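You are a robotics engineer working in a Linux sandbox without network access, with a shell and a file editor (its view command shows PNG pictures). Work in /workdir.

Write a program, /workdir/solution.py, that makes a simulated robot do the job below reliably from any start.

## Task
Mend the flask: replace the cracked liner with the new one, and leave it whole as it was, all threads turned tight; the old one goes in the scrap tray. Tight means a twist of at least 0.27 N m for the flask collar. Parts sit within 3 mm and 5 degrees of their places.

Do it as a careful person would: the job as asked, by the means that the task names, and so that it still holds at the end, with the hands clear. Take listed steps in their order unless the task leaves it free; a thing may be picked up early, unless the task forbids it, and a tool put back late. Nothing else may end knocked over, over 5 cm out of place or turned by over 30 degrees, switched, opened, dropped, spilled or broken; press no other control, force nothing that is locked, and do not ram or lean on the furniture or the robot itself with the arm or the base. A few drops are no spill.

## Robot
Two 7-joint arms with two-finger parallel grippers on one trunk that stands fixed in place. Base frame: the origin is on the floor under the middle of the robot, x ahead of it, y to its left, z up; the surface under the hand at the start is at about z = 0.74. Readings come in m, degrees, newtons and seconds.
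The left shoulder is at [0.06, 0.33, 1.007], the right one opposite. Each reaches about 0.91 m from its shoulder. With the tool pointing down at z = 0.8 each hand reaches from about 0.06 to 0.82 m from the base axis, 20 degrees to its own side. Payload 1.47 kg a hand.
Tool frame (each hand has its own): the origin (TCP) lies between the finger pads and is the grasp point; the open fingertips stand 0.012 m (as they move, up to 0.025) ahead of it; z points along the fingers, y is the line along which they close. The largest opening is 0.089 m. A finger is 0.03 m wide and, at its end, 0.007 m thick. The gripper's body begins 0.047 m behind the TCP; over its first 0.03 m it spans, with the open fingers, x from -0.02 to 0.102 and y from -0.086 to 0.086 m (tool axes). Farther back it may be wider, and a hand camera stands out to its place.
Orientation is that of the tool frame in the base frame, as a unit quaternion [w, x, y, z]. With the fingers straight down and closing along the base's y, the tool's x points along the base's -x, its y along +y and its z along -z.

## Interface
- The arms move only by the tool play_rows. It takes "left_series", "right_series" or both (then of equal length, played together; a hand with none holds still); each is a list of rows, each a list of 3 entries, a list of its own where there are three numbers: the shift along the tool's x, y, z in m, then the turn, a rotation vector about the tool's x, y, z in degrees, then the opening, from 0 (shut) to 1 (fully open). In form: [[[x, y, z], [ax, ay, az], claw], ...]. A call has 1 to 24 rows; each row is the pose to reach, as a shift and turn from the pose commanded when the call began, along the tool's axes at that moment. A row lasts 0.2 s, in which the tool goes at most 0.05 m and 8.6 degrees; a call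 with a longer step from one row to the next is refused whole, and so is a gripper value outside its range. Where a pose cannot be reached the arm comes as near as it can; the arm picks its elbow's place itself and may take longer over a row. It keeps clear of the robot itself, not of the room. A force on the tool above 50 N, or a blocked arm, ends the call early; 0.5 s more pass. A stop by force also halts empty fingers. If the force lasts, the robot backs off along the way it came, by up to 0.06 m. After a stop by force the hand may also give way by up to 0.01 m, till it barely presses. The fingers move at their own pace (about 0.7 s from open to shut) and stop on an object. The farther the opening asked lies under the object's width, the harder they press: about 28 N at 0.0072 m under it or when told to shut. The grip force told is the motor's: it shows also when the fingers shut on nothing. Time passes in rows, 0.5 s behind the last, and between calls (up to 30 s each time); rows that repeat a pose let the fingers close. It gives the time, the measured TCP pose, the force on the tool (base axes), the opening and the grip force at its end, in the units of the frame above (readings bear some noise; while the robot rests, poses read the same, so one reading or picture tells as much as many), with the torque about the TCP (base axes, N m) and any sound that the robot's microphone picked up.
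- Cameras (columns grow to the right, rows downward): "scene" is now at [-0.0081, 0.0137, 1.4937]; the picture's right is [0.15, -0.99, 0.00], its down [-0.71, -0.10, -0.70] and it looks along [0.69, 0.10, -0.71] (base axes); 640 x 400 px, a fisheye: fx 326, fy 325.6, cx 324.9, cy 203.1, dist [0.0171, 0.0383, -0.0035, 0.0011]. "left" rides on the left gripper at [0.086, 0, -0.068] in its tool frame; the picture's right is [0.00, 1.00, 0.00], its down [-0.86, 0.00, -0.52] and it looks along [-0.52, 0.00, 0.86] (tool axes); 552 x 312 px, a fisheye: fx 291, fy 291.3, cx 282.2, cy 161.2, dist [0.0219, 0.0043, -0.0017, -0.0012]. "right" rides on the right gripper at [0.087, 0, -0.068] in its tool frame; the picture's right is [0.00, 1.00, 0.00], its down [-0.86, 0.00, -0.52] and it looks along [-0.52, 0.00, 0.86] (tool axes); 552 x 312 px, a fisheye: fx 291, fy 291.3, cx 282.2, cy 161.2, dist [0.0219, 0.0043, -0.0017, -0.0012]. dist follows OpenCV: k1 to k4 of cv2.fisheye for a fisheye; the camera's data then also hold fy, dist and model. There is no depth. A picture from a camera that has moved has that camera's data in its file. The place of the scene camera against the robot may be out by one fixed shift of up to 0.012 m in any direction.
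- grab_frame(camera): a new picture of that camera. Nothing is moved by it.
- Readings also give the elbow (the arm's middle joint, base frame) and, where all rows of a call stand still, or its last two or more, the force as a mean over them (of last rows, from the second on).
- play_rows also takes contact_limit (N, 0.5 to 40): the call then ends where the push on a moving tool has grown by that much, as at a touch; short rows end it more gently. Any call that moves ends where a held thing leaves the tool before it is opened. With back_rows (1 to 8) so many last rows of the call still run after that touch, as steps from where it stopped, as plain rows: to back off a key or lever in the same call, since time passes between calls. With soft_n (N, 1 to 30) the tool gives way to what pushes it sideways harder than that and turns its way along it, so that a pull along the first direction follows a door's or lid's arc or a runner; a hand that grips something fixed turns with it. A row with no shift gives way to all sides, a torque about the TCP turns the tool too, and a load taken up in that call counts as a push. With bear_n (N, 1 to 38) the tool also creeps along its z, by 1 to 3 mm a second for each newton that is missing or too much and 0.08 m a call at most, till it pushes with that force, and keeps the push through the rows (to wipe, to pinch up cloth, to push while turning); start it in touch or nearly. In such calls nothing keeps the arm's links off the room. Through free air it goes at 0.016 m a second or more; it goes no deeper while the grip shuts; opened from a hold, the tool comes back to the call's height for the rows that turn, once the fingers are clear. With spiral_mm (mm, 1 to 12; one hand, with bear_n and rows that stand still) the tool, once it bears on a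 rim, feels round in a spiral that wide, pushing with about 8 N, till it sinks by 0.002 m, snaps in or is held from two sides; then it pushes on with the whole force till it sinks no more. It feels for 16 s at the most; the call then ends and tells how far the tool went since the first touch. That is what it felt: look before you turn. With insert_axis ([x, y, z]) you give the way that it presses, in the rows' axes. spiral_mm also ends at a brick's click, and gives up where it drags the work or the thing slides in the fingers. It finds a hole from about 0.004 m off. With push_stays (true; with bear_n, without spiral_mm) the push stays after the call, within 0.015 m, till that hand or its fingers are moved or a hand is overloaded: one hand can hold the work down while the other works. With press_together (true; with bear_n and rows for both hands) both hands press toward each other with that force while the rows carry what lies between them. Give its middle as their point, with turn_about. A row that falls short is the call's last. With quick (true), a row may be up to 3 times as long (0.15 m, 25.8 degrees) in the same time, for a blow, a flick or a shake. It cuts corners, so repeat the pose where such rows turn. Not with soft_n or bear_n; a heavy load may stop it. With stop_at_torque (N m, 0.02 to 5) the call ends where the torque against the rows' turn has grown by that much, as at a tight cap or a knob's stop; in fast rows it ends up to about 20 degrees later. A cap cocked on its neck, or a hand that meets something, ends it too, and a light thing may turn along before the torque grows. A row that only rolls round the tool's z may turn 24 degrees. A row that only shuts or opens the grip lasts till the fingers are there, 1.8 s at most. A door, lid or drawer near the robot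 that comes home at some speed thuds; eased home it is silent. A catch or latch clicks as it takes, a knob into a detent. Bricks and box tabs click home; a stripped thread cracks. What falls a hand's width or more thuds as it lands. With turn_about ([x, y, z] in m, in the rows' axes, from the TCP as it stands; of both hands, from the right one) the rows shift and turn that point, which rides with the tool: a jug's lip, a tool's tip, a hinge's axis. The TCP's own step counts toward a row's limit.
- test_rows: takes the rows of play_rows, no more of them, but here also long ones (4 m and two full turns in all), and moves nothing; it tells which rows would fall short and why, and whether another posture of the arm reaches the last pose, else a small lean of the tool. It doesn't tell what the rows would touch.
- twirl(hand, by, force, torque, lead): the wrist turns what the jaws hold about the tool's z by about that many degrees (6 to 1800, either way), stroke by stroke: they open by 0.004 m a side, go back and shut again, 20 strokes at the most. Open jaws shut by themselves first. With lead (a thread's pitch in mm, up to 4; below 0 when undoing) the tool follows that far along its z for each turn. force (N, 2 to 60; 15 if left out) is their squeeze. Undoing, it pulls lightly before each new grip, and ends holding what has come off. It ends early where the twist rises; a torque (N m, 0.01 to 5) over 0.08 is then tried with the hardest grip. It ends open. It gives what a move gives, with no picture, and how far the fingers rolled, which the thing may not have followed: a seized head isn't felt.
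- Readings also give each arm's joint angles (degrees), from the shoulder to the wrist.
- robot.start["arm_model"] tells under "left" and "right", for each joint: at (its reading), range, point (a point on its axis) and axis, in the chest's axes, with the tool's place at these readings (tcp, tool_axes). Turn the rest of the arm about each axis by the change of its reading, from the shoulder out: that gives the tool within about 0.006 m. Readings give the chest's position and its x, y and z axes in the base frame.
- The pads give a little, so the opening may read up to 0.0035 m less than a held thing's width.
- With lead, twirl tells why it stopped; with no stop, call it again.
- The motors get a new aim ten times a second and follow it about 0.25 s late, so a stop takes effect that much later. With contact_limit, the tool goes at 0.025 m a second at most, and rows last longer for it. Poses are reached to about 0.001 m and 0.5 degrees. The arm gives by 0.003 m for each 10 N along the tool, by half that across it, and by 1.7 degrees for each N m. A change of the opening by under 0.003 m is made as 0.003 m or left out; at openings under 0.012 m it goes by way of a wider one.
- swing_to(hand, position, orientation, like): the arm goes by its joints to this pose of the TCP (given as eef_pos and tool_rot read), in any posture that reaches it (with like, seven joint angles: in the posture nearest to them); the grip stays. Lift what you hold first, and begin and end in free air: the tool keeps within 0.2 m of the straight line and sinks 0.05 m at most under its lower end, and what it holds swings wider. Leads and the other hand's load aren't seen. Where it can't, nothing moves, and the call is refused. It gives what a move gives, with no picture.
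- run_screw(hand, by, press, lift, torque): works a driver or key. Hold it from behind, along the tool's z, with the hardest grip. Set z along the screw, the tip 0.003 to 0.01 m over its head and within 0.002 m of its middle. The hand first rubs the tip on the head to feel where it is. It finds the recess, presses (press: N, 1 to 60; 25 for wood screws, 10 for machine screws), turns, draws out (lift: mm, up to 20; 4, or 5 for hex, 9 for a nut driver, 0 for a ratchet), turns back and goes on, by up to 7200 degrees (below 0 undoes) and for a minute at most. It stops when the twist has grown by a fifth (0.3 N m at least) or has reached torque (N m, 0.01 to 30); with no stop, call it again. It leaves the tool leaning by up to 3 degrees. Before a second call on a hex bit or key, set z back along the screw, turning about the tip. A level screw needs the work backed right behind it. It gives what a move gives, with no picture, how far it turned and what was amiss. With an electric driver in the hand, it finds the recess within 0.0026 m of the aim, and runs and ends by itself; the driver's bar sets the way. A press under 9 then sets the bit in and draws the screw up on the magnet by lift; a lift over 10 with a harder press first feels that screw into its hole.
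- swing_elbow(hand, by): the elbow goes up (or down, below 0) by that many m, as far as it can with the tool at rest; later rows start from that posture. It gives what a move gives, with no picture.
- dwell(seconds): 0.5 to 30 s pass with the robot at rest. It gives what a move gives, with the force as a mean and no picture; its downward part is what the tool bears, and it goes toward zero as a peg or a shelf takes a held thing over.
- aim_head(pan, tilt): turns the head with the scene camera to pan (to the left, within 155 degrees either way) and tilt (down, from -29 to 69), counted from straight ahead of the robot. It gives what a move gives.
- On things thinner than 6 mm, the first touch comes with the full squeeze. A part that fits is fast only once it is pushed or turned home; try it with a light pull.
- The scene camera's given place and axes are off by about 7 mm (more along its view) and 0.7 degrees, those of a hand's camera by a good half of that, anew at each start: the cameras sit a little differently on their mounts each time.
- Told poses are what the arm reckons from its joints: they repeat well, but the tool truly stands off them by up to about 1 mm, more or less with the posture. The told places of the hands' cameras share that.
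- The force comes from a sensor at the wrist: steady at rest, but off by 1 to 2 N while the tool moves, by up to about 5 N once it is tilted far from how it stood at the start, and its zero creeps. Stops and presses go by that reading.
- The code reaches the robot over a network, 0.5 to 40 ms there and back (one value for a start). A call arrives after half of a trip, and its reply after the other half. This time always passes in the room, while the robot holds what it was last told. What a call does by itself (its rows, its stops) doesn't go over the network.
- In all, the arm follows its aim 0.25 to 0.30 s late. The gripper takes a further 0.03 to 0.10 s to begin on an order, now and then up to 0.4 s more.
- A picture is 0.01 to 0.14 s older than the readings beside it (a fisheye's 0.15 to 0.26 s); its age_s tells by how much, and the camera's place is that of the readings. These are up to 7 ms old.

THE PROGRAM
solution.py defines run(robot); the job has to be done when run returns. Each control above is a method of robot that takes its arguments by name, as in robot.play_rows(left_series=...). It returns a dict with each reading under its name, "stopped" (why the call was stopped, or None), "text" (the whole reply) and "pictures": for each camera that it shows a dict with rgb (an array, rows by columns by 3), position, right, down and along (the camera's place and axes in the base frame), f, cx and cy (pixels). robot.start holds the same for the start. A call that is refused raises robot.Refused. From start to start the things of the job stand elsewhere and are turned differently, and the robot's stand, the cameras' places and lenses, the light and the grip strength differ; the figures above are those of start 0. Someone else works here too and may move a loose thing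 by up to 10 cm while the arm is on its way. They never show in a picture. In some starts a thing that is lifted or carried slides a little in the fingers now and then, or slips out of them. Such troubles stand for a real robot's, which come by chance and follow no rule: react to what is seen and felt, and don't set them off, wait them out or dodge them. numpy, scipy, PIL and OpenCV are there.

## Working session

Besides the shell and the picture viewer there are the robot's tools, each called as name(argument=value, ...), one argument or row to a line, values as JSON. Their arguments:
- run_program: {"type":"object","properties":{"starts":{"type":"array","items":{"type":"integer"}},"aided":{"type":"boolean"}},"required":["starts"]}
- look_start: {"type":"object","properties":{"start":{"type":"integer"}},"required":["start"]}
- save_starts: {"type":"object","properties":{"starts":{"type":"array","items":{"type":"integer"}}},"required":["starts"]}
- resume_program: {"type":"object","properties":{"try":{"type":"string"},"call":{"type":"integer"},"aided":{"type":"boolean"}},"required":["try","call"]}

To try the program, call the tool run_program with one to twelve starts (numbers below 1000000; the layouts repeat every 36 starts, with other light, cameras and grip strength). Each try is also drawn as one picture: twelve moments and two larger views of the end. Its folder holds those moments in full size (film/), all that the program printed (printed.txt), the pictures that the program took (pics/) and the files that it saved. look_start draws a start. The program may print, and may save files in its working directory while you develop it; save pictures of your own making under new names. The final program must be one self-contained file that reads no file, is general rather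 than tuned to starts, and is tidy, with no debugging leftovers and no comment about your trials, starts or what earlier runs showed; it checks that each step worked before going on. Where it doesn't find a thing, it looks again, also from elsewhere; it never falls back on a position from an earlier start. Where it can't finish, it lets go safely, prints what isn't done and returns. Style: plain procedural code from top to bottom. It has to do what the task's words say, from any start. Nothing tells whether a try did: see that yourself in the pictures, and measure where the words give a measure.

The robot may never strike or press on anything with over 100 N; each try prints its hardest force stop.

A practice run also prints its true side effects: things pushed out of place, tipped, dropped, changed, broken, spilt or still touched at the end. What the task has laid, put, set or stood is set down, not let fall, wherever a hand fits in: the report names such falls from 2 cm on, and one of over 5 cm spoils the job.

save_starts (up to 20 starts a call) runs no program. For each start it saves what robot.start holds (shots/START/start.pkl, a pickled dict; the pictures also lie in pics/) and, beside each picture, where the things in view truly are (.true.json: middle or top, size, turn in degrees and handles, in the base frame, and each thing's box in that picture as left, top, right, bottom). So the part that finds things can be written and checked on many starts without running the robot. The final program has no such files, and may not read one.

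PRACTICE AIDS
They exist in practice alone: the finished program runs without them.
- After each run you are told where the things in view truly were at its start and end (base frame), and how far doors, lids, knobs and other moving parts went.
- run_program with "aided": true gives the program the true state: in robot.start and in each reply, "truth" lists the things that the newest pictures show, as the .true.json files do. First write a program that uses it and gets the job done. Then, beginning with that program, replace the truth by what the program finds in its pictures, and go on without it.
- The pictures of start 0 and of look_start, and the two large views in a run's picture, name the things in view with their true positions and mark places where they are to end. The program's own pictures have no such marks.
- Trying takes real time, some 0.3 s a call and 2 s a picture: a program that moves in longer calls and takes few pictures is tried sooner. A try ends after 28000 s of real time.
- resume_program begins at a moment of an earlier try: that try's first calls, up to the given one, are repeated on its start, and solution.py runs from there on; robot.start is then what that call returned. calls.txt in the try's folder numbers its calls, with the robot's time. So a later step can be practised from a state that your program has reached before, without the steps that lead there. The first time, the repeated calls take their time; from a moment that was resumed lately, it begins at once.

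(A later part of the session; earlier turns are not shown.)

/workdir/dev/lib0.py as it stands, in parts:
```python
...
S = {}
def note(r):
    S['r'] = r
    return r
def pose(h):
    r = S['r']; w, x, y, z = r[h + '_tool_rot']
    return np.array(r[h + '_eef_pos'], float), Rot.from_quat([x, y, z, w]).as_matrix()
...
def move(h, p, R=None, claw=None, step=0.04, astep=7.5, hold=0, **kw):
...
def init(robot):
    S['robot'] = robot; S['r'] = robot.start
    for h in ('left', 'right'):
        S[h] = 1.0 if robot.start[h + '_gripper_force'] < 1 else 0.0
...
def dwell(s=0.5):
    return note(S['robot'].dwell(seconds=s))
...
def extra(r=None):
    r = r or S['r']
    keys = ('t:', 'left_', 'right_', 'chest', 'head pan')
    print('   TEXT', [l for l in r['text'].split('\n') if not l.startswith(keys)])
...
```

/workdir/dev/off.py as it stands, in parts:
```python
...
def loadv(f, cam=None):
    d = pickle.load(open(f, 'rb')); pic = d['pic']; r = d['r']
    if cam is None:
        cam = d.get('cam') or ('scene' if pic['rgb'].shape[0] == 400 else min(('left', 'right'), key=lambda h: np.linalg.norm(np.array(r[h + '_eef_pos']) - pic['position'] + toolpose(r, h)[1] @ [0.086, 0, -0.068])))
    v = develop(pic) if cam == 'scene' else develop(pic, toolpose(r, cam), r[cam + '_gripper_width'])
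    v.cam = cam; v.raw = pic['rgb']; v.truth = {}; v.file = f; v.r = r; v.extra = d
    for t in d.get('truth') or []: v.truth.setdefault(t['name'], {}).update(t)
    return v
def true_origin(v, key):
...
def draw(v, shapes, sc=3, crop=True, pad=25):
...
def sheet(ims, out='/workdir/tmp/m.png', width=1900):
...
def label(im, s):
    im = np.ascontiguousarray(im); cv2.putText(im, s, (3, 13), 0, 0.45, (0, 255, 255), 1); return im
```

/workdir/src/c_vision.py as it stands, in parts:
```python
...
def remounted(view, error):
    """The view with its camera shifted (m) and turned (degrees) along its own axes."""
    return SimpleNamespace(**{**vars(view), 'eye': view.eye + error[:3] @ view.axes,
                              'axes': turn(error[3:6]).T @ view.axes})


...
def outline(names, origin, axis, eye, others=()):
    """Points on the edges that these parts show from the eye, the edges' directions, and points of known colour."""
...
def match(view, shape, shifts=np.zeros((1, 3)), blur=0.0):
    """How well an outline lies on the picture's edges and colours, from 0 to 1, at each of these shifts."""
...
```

View /workdir/tmp/m.png

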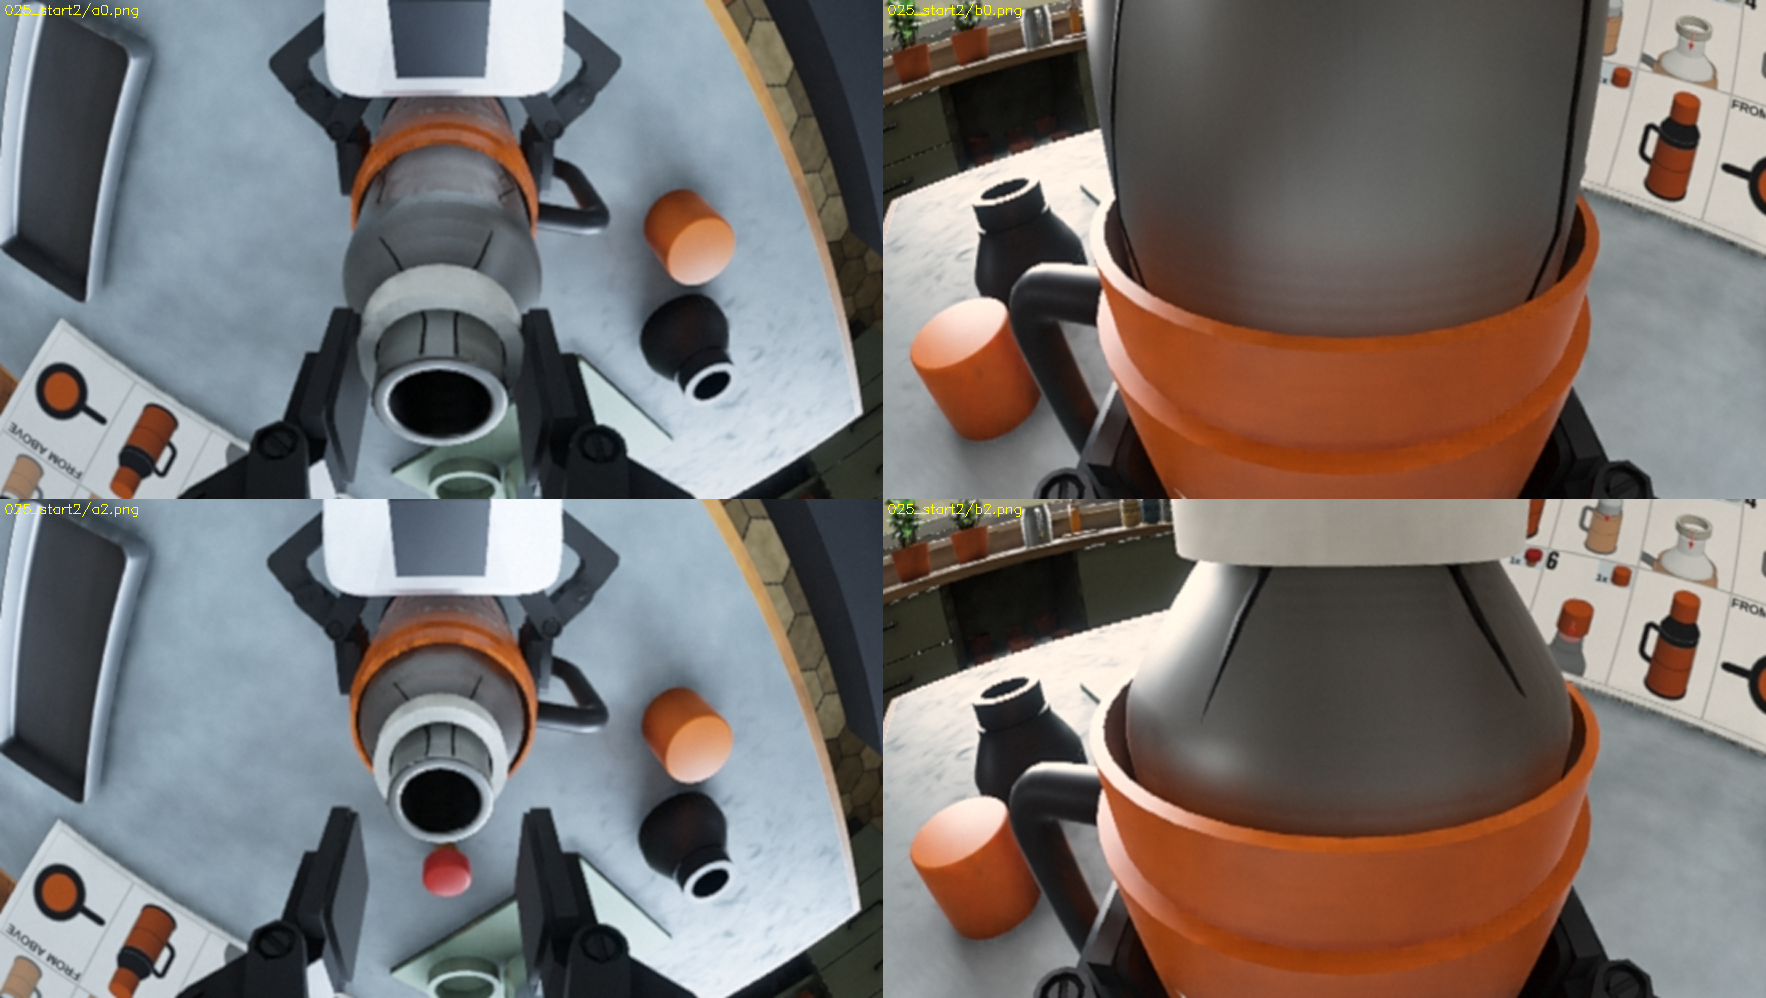

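```bash
cd /workdir; sed -n 8,24p runs/012_start0/printed.txt | cut -c1-250; sed -n 5,16p dev/e8.py | cut -c1-250; echo; sed -n 1,24p runs/016_start0/printed.txt | cut -c1-250
```

```text
 t 233.1 L [0.4589, 0.0801, 0.9243] F [0.3, -0.4, -0.3] T [0.07, 0.02, -0.01] w 0.0448 23.7 q7 -130.6 | R F [-1.3, -1.1, -2.6] T [-0.08, 0.09, 0.02]
 t 234.2 L [0.4587, 0.0813, 0.9266] F [0.1, -0.3, -0.3] T [0.03, -0.01, 0.01] w 0.0448 23.7 q7 -130.4 | R F [-1.3, -1.1, -2.9] T [-0.07, 0.05, 0.04]
 t 235.3 L [0.4591, 0.0799, 0.9299] F [-0.1, 0.0, -0.4] T [0.01, -0.02, 0.0] w 0.0448 23.9 q7 -130.2 | R F [-1.2, -1.2, -2.9] T [-0.06, 0.06, 0.04]
 t 236.5 L [0.459, 0.081, 0.9331] F [0.3, -0.1, -0.6] T [0.02, 0.04, 0.0] w 0.0448 23.2 q7 -130.0 | R F [-1.3, -1.2, -2.7] T [-0.07, 0.08, 0.04]
 t 237.6 L [0.4594, 0.0799, 0.9361] F [0.0, 0.0, -0.1] T [0.01, 0.0, -0.01] w 0.0448 23.4 q7 -129.9 | R F [-1.2, -1.1, -2.6] T [-0.08, 0.09, 0.04]
 t 238.7 L [0.4591, 0.0809, 0.9387] F [-0.2, -0.6, -0.4] T [0.11, -0.04, -0.01] w 0.0448 23.2 q7 -129.7 | R F [-1.4, -1.2, -3.0] T [-0.05, 0.05, 0.02]
    neck seal [0.46, 0.081, 0.943] [0.045, 0.043, 0.012] -105.0 2 [0.936, 0.95]
    cracked liner [0.46, 0.08, 0.837] [0.066, 0.066, 0.178] -104.0 0 [0.748, 0.927]
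    neck seal [0.382, 0.18, 0.763] [0.045, 0.043, 0.012] -102.0 1 [0.756, 0.769]
STOP stopped in row 11 (left hand): the force on the tool changed by as much as was asked; the commanded pose now lies on the row's line, as far along as the tool got
 t 245.5 L [0.3803, 0.179, 0.7737] F [0.1, -0.2, -0.5] T [0.04, -0.01, 0.0] w 0.022 25.8 q7 -139.1 | R F [-1.0, -1.2, -2.4] T [-0.1, 0.11, 0.07]
       ["stopped in row 11 (left hand): the force on the tool changed by as much as was asked; the commanded pose now lies on the row's line, as far along as the tool got"]
    neck seal [0.382, 0.179, 0.746] [0.045, 0.043, 0.012] -100.0 0 [0.74, 0.752]
 t 254.1 L [0.4585, 0.0808, 0.927] F [0.1, -0.1, 0.2] T [0.0, -0.03, 0.0] w 0.0329 27.9 q7 -130.3 | R F [-1.2, -0.3, -2.9] T [-0.11, 0.09, -0.01]
 t 255.2 L [0.4586, 0.0797, 0.9295] F [-0.1, -0.1, -2.2] T [0.09, 0.03, 0.0] w 0.0329 27.7 q7 -130.1 | R F [-0.7, -0.7, -0.8] T [-0.08, 0.06, 0.0]
 t 256.3 L [0.4593, 0.081, 0.9325] F [-0.7, -0.1, -2.4] T [0.02, -0.04, -0.01] w 0.0329 28.0 q7 -130.2 | R F [-0.7, -0.4, -1.0] T [-0.06, 0.04, -0.01]
 t 257.4 L [0.4595, 0.0799, 0.9363] F [-0.4, -0.1, -2.0] T [0.13, 0.04, 0.0] w 0.0329 28.2 q7 -129.9 | R F [-0.5, -0.9, -1.0] T [-0.08, 0.07, 0.0]
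    move('left', W + Z * 0.921, claw=0.62); fshow()
    for w in (0.050, 0.046, 0.042, 0.038, 0.0):
        grip('left', w / 0.0889); dwell(); fshow('ask %.3f' % w)
    shot('left', 'l0'); shot('right', 'r0')
    for k in range(6):
        move('left', W + Z * (0.921 + 0.003 * (k + 1)), hold=2); fshow()
    move('left', W + Z * 0.97); only(shot('left', 'l1'), 'seal', 'cracked')
    move('left', [0.38, 0.18, 0.97]); move('left', [0.38, 0.18, 0.79]); only(shot('left', 'l2'), 'seal')
    move('left', [0.38, 0.18, 0.762], contact_limit=3, step=0.002); fshow()
    grip('left', 0.7)
    move('left', [0.38, 0.18, 0.83], claw=1.0); only(shot('left', 'l3'), 'seal')
    move('left', [0.38, 0.18, 0.99]); move('left', W + Z * 0.99); move('left', W + Z * 0.96); shot('left', 'l4')

collar parked L [0.3619, 0.4201, 0.8197] F [-0.3, 0.2, 0.4] Tz -0.01 w 0.0483 26.9 | R 0.8199 -2.9 ['stopped in row 6 (left hand): the force on the tool changed by as much as was asked; the c']
    neck seal [0.382, 0.179, 0.746] [0.045, 0.043, 0.012] -105.0 0 [0.74, 0.752]
    flask collar [0.362, 0.421, 0.776] [0.083, 0.082, 0.072] 110.0 0 [0.74, 0.812]
[16.2, -23.6, 7.9, 134.3, 3.3, 69.2, 132.3] (array([-0.5, -0.3, -0.3]), array([0.07, 0.09, 0.11]))
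    neck seal [0.382, 0.179, 0.746] [0.045, 0.043, 0.012] -105.0 0 [0.74, 0.752]
at ring L [0.3822, 0.1788, 0.7657] F [0.1, 0.3, -0.4] Tz 0.0 w 0.0553 0.1 | R 0.8198 -2.8 
None
ask 0.0435 L [0.3821, 0.1789, 0.7655] F [-0.1, 0.4, -0.2] Tz 0.01 w 0.043 0.1 | R 0.8198 -2.7 
    neck seal [0.382, 0.179, 0.746] [0.045, 0.043, 0.012] -106.0 0 [0.74, 0.752]
ask 0.0420 L [0.3821, 0.1789, 0.7655] F [0.1, 0.2, -0.1] Tz 0.0 w 0.0427 0.7 | R 0.8199 -2.8 
    neck seal [0.383, 0.179, 0.746] [0.045, 0.043, 0.012] -106.0 0 [0.74, 0.752]
ask 0.0400 L [0.3822, 0.1789, 0.7654] F [0.0, 0.3, -0.3] Tz 0.0 w 0.0409 2.2 | R 0.8199 -2.9 
    neck seal [0.383, 0.179, 0.746] [0.045, 0.043, 0.012] -106.0 0 [0.74, 0.752]
ask 0.0370 L [0.3822, 0.1789, 0.7653] F [0.0, 0.3, -0.3] Tz 0.0 w 0.0381 1.4 | R 0.8199 -2.9 
    neck seal [0.383, 0.179, 0.746] [0.045, 0.043, 0.012] -106.0 0 [0.74, 0.752]
 L [0.3821, 0.1789, 0.7662] F [0.0, 0.2, 0.0] Tz -0.01 w 0.0427 0.0 | R 0.8199 -2.9 
 L [0.3814, 0.179, 0.8005] F [0.1, 0.2, -0.9] Tz 0.0 w 0.0427 0.2 | R 0.8199 -2.6 
    neck seal [0.382, 0.179, 0.78] [0.045, 0.043, 0.012] -106.0 0 [0.774, 0.786]
    neck seal [0.459, 0.081, 0.937] [0.045, 0.043, 0.012] -176.0 0 [0.93, 0.943]
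    cracked liner [0.459, 0.081, 0.838] [0.066, 0.066, 0.178] -103.0 0 [0.748, 0.927]
(array([-0.3,  0.2, -0.2]), array([-0.18, -0.19, -0.23]))
ring down L [0.4591, 0.0803, 0.9225] F [-0.5, 0.3, 0.2] Tz 0.01 w 0.0427 0.3 | R 0.8197 -3.7 
    neck seal [0.46, 0.081, 0.904] [0.045, 0.043, 0.012] -176.0 0 [0.898, 0.91]
    neck seal [0.46, 0.081, 0.904] [0.045, 0.043, 0.012] -176.0 0 [0.898, 0.911]
```

```bash
cd /workdir; cat > dev/e21.py <<'E'
def rep(tag):
    r = note(S['robot'].dwell(seconds=0.5))
    g = S['robot'].grab_frame(camera='scene')
    t = {x['name']: x for x in g['truth'] if 'foot_top_z' in x}
    L, s = t.get('cracked liner', {}), t.get('neck seal', {})
    print(tag, r['left_eef_pos'], 'w', r['left_gripper_width'], r['left_gripper_force'], 'F', r['left_mean force'], 'liner', L.get('centre'), L.get('yaw'), 'seal', s.get('centre'), s.get('yaw'), s.get('tilt'))
def run(robot):
    init(robot)
    p, R = pose('left'); p[2] = 0.9235
    for tag, d, roll, ask in (('full', (0, 0, 0), 0, 0), ('low', (0, 0, -0.0025), 0, 0), ('high', (0, 0, 0.004), 0, 0), ('roll-9', (0, 0, 0), -9, 0), ('roll+9', (0, 0, 0), 9, 0), ('roll 60', (0, 0, 0), 60, 0), ('off', (-0.0015, -0.001, 0), 0, 0), ('light', (0, 0, 0), 0, 0.0432)):
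        Q = R @ Rot.from_rotvec([0, 0, roll], degrees=True).as_matrix()
        q = p + d
        move('left', q, Q, claw=0.06 / 0.0889)
        move('left', q, Q, claw=ask / 0.0889, hold=1)
        move('left', q + [0, 0, 0.008], Q, step=0.002); rep(tag)
        move('left', q, Q, step=0.002)
        move('left', q, Q, claw=0.06 / 0.0889)
E
cat dev/lib0.py dev/e21.py > solution.py
```

```text
(no output)
```

resume_program(
  try="024_start2",
  call=130,
  aided=true,
)

```text
start 2: the program ran to its end; ended at 363 s after 56 calls; force stops 0; side effects: wj shell is still touched; picture: runs/026_start2/film.png
truly, at the start (base frame, m): flask shell middle [0.654, 0.138, 0.808], turned -61.0 degrees; new liner middle [0.608, 0.406, 0.838], turned 52.0 degrees; flask cup middle [0.664, 0.118, 0.939], turned -61.0 degrees; flask collar middle [0.664, 0.118, 0.898], turned -61.0 degrees; scrap tray top [0.667, -0.138, 0.744], turned -75.0 degrees; soap bar middle [0.44, -0.26, 0.751], turned -97.0 degrees
truly, at the end (base frame, m): flask shell middle [0.423, 0.097, 0.808], turned -52.0 degrees; new liner middle [0.608, 0.406, 0.838], turned 52.0 degrees; neck seal middle [0.438, 0.081, 0.904], turned -51.0 degrees; stopper middle [0.565, 0.221, 0.759], turned 29.0 degrees; flask cup middle [0.347, 0.247, 0.763], turned 175.0 degrees; flask collar middle [0.395, 0.352, 0.776], turned 179.0 degrees; cracked liner middle [0.437, 0.081, 0.837], turned -51.0 degrees; scrap tray top [0.667, -0.138, 0.744], turned -75.0 degrees; scrap tray middle [0.667, -0.138, 0.755], turned -75.0 degrees; soap bar middle [0.44, -0.26, 0.751], turned -97.0 degrees; flask board middle [0.606, 0.41, 0.754], turned -88.0 degrees
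full [0.4396, 0.0832, 0.9306] w 0.0445 28.7 F [-0.12, 0.21, -2.06] liner [0.437, 0.08, 0.844] -52.0 seal [0.437, 0.08, 0.911] -52.0 0
low [0.4394, 0.0829, 0.9286] w 0.0445 27.9 F [0.31, -0.26, -2.09] liner [0.436, 0.08, 0.844] -52.0 seal [0.436, 0.079, 0.911] -52.0 1
high [0.4393, 0.0831, 0.9347] w 0.0445 27.9 F [0.49, -0.07, -0.2] liner [0.437, 0.08, 0.837] -51.0 seal [0.436, 0.08, 0.911] -52.0 1
roll-9 [0.4394, 0.0827, 0.9316] w 0.0429 27.5 F [0.38, -0.13, -1.94] liner [0.437, 0.08, 0.844] -51.0 seal [0.437, 0.079, 0.911] -52.0 2
roll+9 [0.4399, 0.083, 0.9307] w 0.0448 27.8 F [0.58, -0.34, -1.87] liner [0.437, 0.08, 0.844] -51.0 seal [0.437, 0.081, 0.911] -52.0 2
roll 60 [0.4395, 0.0841, 0.9294] w 0.0432 27.7 F [-0.98, -2.82, -0.95] liner [0.437, 0.081, 0.838] -52.0 seal [0.437, 0.085, 0.908] -51.0 1
off [0.438, 0.0817, 0.932] w 0.0445 27.8 F [0.47, -0.25, -2.47] liner [0.436, 0.08, 0.846] -51.0 seal [0.437, 0.081, 0.913] -51.0 4
light [0.4403, 0.0833, 0.9329] w 0.0445 3.1 F [0.54, -0.15, -0.11] liner [0.437, 0.081, 0.837] -51.0 seal [0.438, 0.081, 0.914] -51.0 3
```

```bash
cd /workdir; grep "search" runs/024_start2/log.txt | tail -4 | cut -c1-200; cat > dev/e21.py <<'E'
def rep(tag):
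    r = note(S['robot'].dwell(seconds=0.5))
    print(tag, r['left_eef_pos'][2], 'w', r['left_gripper_width'], r['left_gripper_force'], 'F', r['left_mean force'])
def run(robot):
    init(robot)
    p, R = pose('left'); p = np.array([0.437, 0.080, 0.9235])
    for dz in (-0.002, 0.0, 0.002, 0.004, 0.006):
      for roll, ask in ((0, 0), (-9, 0), (9, 0), (0, 0.0392)):
        Q = R @ Rot.from_rotvec([0, 0, roll], degrees=True).as_matrix()
        q = p + [0, 0, dz]
        move('left', q, Q, claw=0.055 / 0.0889)
        move('left', q, Q, claw=ask / 0.0889, hold=1)
        move('left', q + [0, 0, 0.006], Q, step=0.002); rep('%.3f %d %.4f' % (dz, roll, ask))
        move('left', q, Q, step=0.002)
        move('left', q, Q, claw=0.055 / 0.0889)
E
cat dev/lib0.py dev/e21.py > solution.py
```

```text
  101 #64    search v16 cup 1 0.005 [0.4377 0.0805 0.74  ] score 0.57 err [0.7 0.5 0. ] tilt 0
  137 #85    search v18 stopper 1 0.005 [0.4375 0.0804 0.74  ] score 0.49 err [ 0.5  0.4 -0. ] tilt 0
  166 #105    search v20 collar 1 0.005 [0.4374 0.0804 0.74  ] score 0.48 err [0.4 0.4 0. ] tilt 0
  294 #128    search v22 seal 1 0.005 [0.4394 0.0833 0.74  ] score 0.56 err [3.4 3.3 1. ] tilt 0
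```

resume_program(
  try="024_start2",
  call=130,
  aided=true,
)

```text
start 2: the program ran to its end; ended at 445 s after 120 calls; force stops 0; side effects: wj shell is still touched; picture: runs/027_start2/film.png
truly, at the start (base frame, m): flask shell middle [0.654, 0.138, 0.808], turned -61.0 degrees; new liner middle [0.608, 0.406, 0.838], turned 52.0 degrees; flask cup middle [0.664, 0.118, 0.939], turned -61.0 degrees; flask collar middle [0.664, 0.118, 0.898], turned -61.0 degrees; scrap tray top [0.667, -0.138, 0.744], turned -75.0 degrees; soap bar middle [0.44, -0.26, 0.751], turned -97.0 degrees
truly, at the end (base frame, m): flask shell middle [0.423, 0.097, 0.808], turned -52.0 degrees; new liner middle [0.608, 0.406, 0.838], turned 52.0 degrees; neck seal middle [0.437, 0.08, 0.903], turned -53.0 degrees; stopper middle [0.565, 0.221, 0.759], turned 29.0 degrees; flask cup middle [0.347, 0.247, 0.763], turned 175.0 degrees; flask collar middle [0.395, 0.352, 0.776], turned 179.0 degrees; cracked liner middle [0.437, 0.08, 0.837], turned -53.0 degrees; scrap tray top [0.667, -0.138, 0.744], turned -75.0 degrees; scrap tray middle [0.667, -0.138, 0.755], turned -75.0 degrees; soap bar middle [0.44, -0.26, 0.751], turned -97.0 degrees; flask board middle [0.606, 0.41, 0.754], turned -88.0 degrees
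-0.002 0 0.0000 0.9274 w 0.0445 28.7 F [-0.24, -0.1, -2.19]
-0.002 -9 0.0000 0.9279 w 0.0429 27.8 F [0.36, -0.08, -2.33]
-0.002 9 0.0000 0.9275 w 0.0448 27.5 F [0.24, 0.01, -1.77]
-0.002 0 0.0392 0.9284 w 0.0442 16.5 F [0.34, 0.04, -1.66]
0.000 0 0.0000 0.9282 w 0.0442 27.6 F [0.04, -0.26, -2.01]
0.000 -9 0.0000 0.9294 w 0.0432 27.7 F [0.48, -0.07, -1.94]
0.000 9 0.0000 0.9297 w 0.0448 28.2 F [0.21, -0.32, -2.21]
0.000 0 0.0392 0.9303 w 0.0445 16.9 F [0.36, -0.27, -2.38]
0.002 0 0.0000 0.9313 w 0.0445 27.5 F [0.48, -0.07, -2.32]
0.002 -9 0.0000 0.9303 w 0.0429 27.2 F [0.38, -0.5, -0.32]
0.002 9 0.0000 0.9312 w 0.0448 28.0 F [0.04, -0.5, -0.21]
0.002 0 0.0392 0.9313 w 0.0445 16.7 F [0.43, -0.05, -1.78]
0.004 0 0.0000 0.9333 w 0.0445 27.6 F [-0.14, -0.52, 0.11]
0.004 -9 0.0000 0.9321 w 0.0429 27.6 F [0.12, -0.28, -2.0]
0.004 9 0.0000 0.9333 w 0.0448 27.5 F [-0.25, -0.34, -0.15]
0.004 0 0.0392 0.9332 w 0.0445 16.5 F [-0.04, -0.54, -0.25]
0.006 0 0.0000 0.9361 w 0.0445 27.8 F [0.03, -0.72, -0.42]
0.006 -9 0.0000 0.9348 w 0.0429 28.0 F [0.13, -0.68, -0.14]
0.006 9 0.0000 0.9347 w 0.0448 28.0 F [0.16, -0.41, -2.23]
0.006 0 0.0392 0.9353 w 0.0445 16.3 F [0.14, -0.8, -0.12]
```

```bash
cd /workdir; cat > dev/e21.py <<'E'
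def fz():
    r = note(S['robot'].dwell(seconds=0.5)); return '%.1f(%.1f)' % (r['left_mean force'][2], np.hypot(*r['left_mean force'][:2]))
def run(robot):
    init(robot)
    p, R = pose('left'); p = np.array([0.437, 0.080, 0.9235])
    T = lambda v: R @ Rot.from_rotvec(v, degrees=True).as_matrix()
    for tag in ('rockx', 'rocky', 'twist', 'side', 'loosen', 'wait', 'yank', 'nopush', 'light', 'light2'):
        move('left', p, R, claw=0.055 / 0.0889)
        move('left', p, R, claw={'light': 0.0432, 'light2': 0.0428}.get(tag, 0) / 0.0889, hold=1)
        q = p + [0, 0, 0.004]
        move('left', q, R, step=0.02 if tag == 'yank' else 0.002); out = [fz()]
        c = q - [0, 0, 0.02]
        if tag in ('rockx', 'rocky'):
            for a in (2, -2, 4, -4, 0):
                Q = T([a, 0, 0] if tag == 'rockx' else [0, a, 0]); move('left', c - 0.02 * Q[:, 2], Q); out.append(fz())
        if tag == 'twist':
            for a in (20, -20, 0): move('left', q, T([0, 0, a]), astep=20); out.append(fz())
        if tag == 'side':
            for a in (0.002, -0.002, 0.004, -0.004, 0): move('left', q + a * R[:, 1], R); out.append(fz())
        if tag == 'loosen':
            move('left', q, R, claw=0.0432 / 0.0889, hold=1); out += [fz(), fz(), S['r']['left_gripper_force']]
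        if tag == 'wait':
            S['robot'].dwell(seconds=8); out.append(fz())
        print(tag, S['r']['left_gripper_width'], out)
        move('left', p + [0, 0, 0.002 if tag == 'yank' else 0], R, step=0.002)
        move('left', pose('left')[0], R, claw=0.055 / 0.0889)
E
cat dev/lib0.py dev/e21.py > solution.py
```

```text
(no output)
```

resume_program(
  try="024_start2",
  call=130,
  aided=true,
)

```text
start 2: the program ran to its end; ended at 409 s after 101 calls; force stops 0; side effects: wj shell is still touched; picture: runs/028_start2/film.png
truly, at the start (base frame, m): flask shell middle [0.654, 0.138, 0.808], turned -61.0 degrees; new liner middle [0.608, 0.406, 0.838], turned 52.0 degrees; flask cup middle [0.664, 0.118, 0.939], turned -61.0 degrees; flask collar middle [0.664, 0.118, 0.898], turned -61.0 degrees; scrap tray top [0.667, -0.138, 0.744], turned -75.0 degrees; soap bar middle [0.44, -0.26, 0.751], turned -97.0 degrees
truly, at the end (base frame, m): flask shell middle [0.423, 0.097, 0.808], turned -52.0 degrees; new liner middle [0.608, 0.406, 0.838], turned 52.0 degrees; neck seal middle [0.437, 0.079, 0.904], turned -52.0 degrees; stopper middle [0.565, 0.221, 0.759], turned 29.0 degrees; flask cup middle [0.347, 0.247, 0.763], turned 175.0 degrees; flask collar middle [0.395, 0.352, 0.776], turned 179.0 degrees; cracked liner middle [0.436, 0.079, 0.837], turned -73.0 degrees; scrap tray top [0.667, -0.138, 0.744], turned -75.0 degrees; scrap tray middle [0.667, -0.138, 0.755], turned -75.0 degrees; soap bar middle [0.44, -0.26, 0.751], turned -97.0 degrees; flask board middle [0.606, 0.41, 0.754], turned -88.0 degrees
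rockx 0.0445 ['-2.2(0.1)', '-2.2(0.1)', '-0.5(0.0)', '-0.2(0.3)', '-0.0(0.1)', '-0.2(0.4)']
rocky 0.0445 ['-0.3(0.5)', '-0.2(0.4)', '-0.2(0.3)', '-0.3(0.0)', '0.1(0.4)', '-0.0(0.5)']
twist 0.0445 ['-2.0(0.1)', '-0.1(0.4)', '-0.1(0.4)', '-0.1(0.3)']
side 0.0445 ['0.1(0.4)', '-0.3(0.9)', '-0.3(0.2)', '1.2(2.7)', '-1.4(1.3)', '0.1(0.4)']
loosen 0.0445 ['-2.4(0.6)', '2.4(0.6)', '2.5(0.7)', 3.9]
wait 0.0445 ['-2.1(0.6)', '-2.0(0.6)']
yank 0.0445 ['-2.2(0.6)']
nopush 0.0445 ['-2.0(0.5)']
light 0.0445 ['-1.9(0.8)']
light2 0.0445 ['0.3(0.8)']
```

```bash
cd /workdir
cat > tmp/ov.py <<'E'
# ov.py run n... : overlay fitted outlines on saved views
exec(open('/workdir/dev/off.py').read())
ims = []
for spec in sys.argv[2:]:
    run, n = spec.split(':')
    v = loadv(glob.glob('/workdir/runs/%s*' % run)[0] + '/v%03d.pkl' % int(n)); st = v.extra['state']
    raw = v.raw; v = remounted(v, st['mount'][v.cam]); p, R = v.tool
    if st['held'] and v.cam == 'left':
        h = st['held']; names = [THINGS[h['thing']][0]]; o = p + R @ h['origin']; ax = R @ h['axis']
        t = true_origin(v, h['thing'].split()[0])
        if t is not None: o = t
    else:
        names = st['stack'] or WHOLE; o = true_origin(v, 'shell'); ax = UP
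        if o is None: o = st['flask']
    x = fit(lambda d: [(v, names, o + d, ax, ())], [0.002] * 3, (4, 3, 2))
    sh = outline(names, o + x, ax, v.eye)
    ims.append(label(draw(v, [sh], int(sys.argv[1]), pad=8), '%s %s %.2f' % (spec, np.round(x * 1000, 1), match(v, sh)[0])))
sheet(ims)
E
python3 tmp/ov.py 4 024_start2:18 024_start2:20 024_start2:22 024_start2:19 024_start2:21
```

```text
(no output)
```

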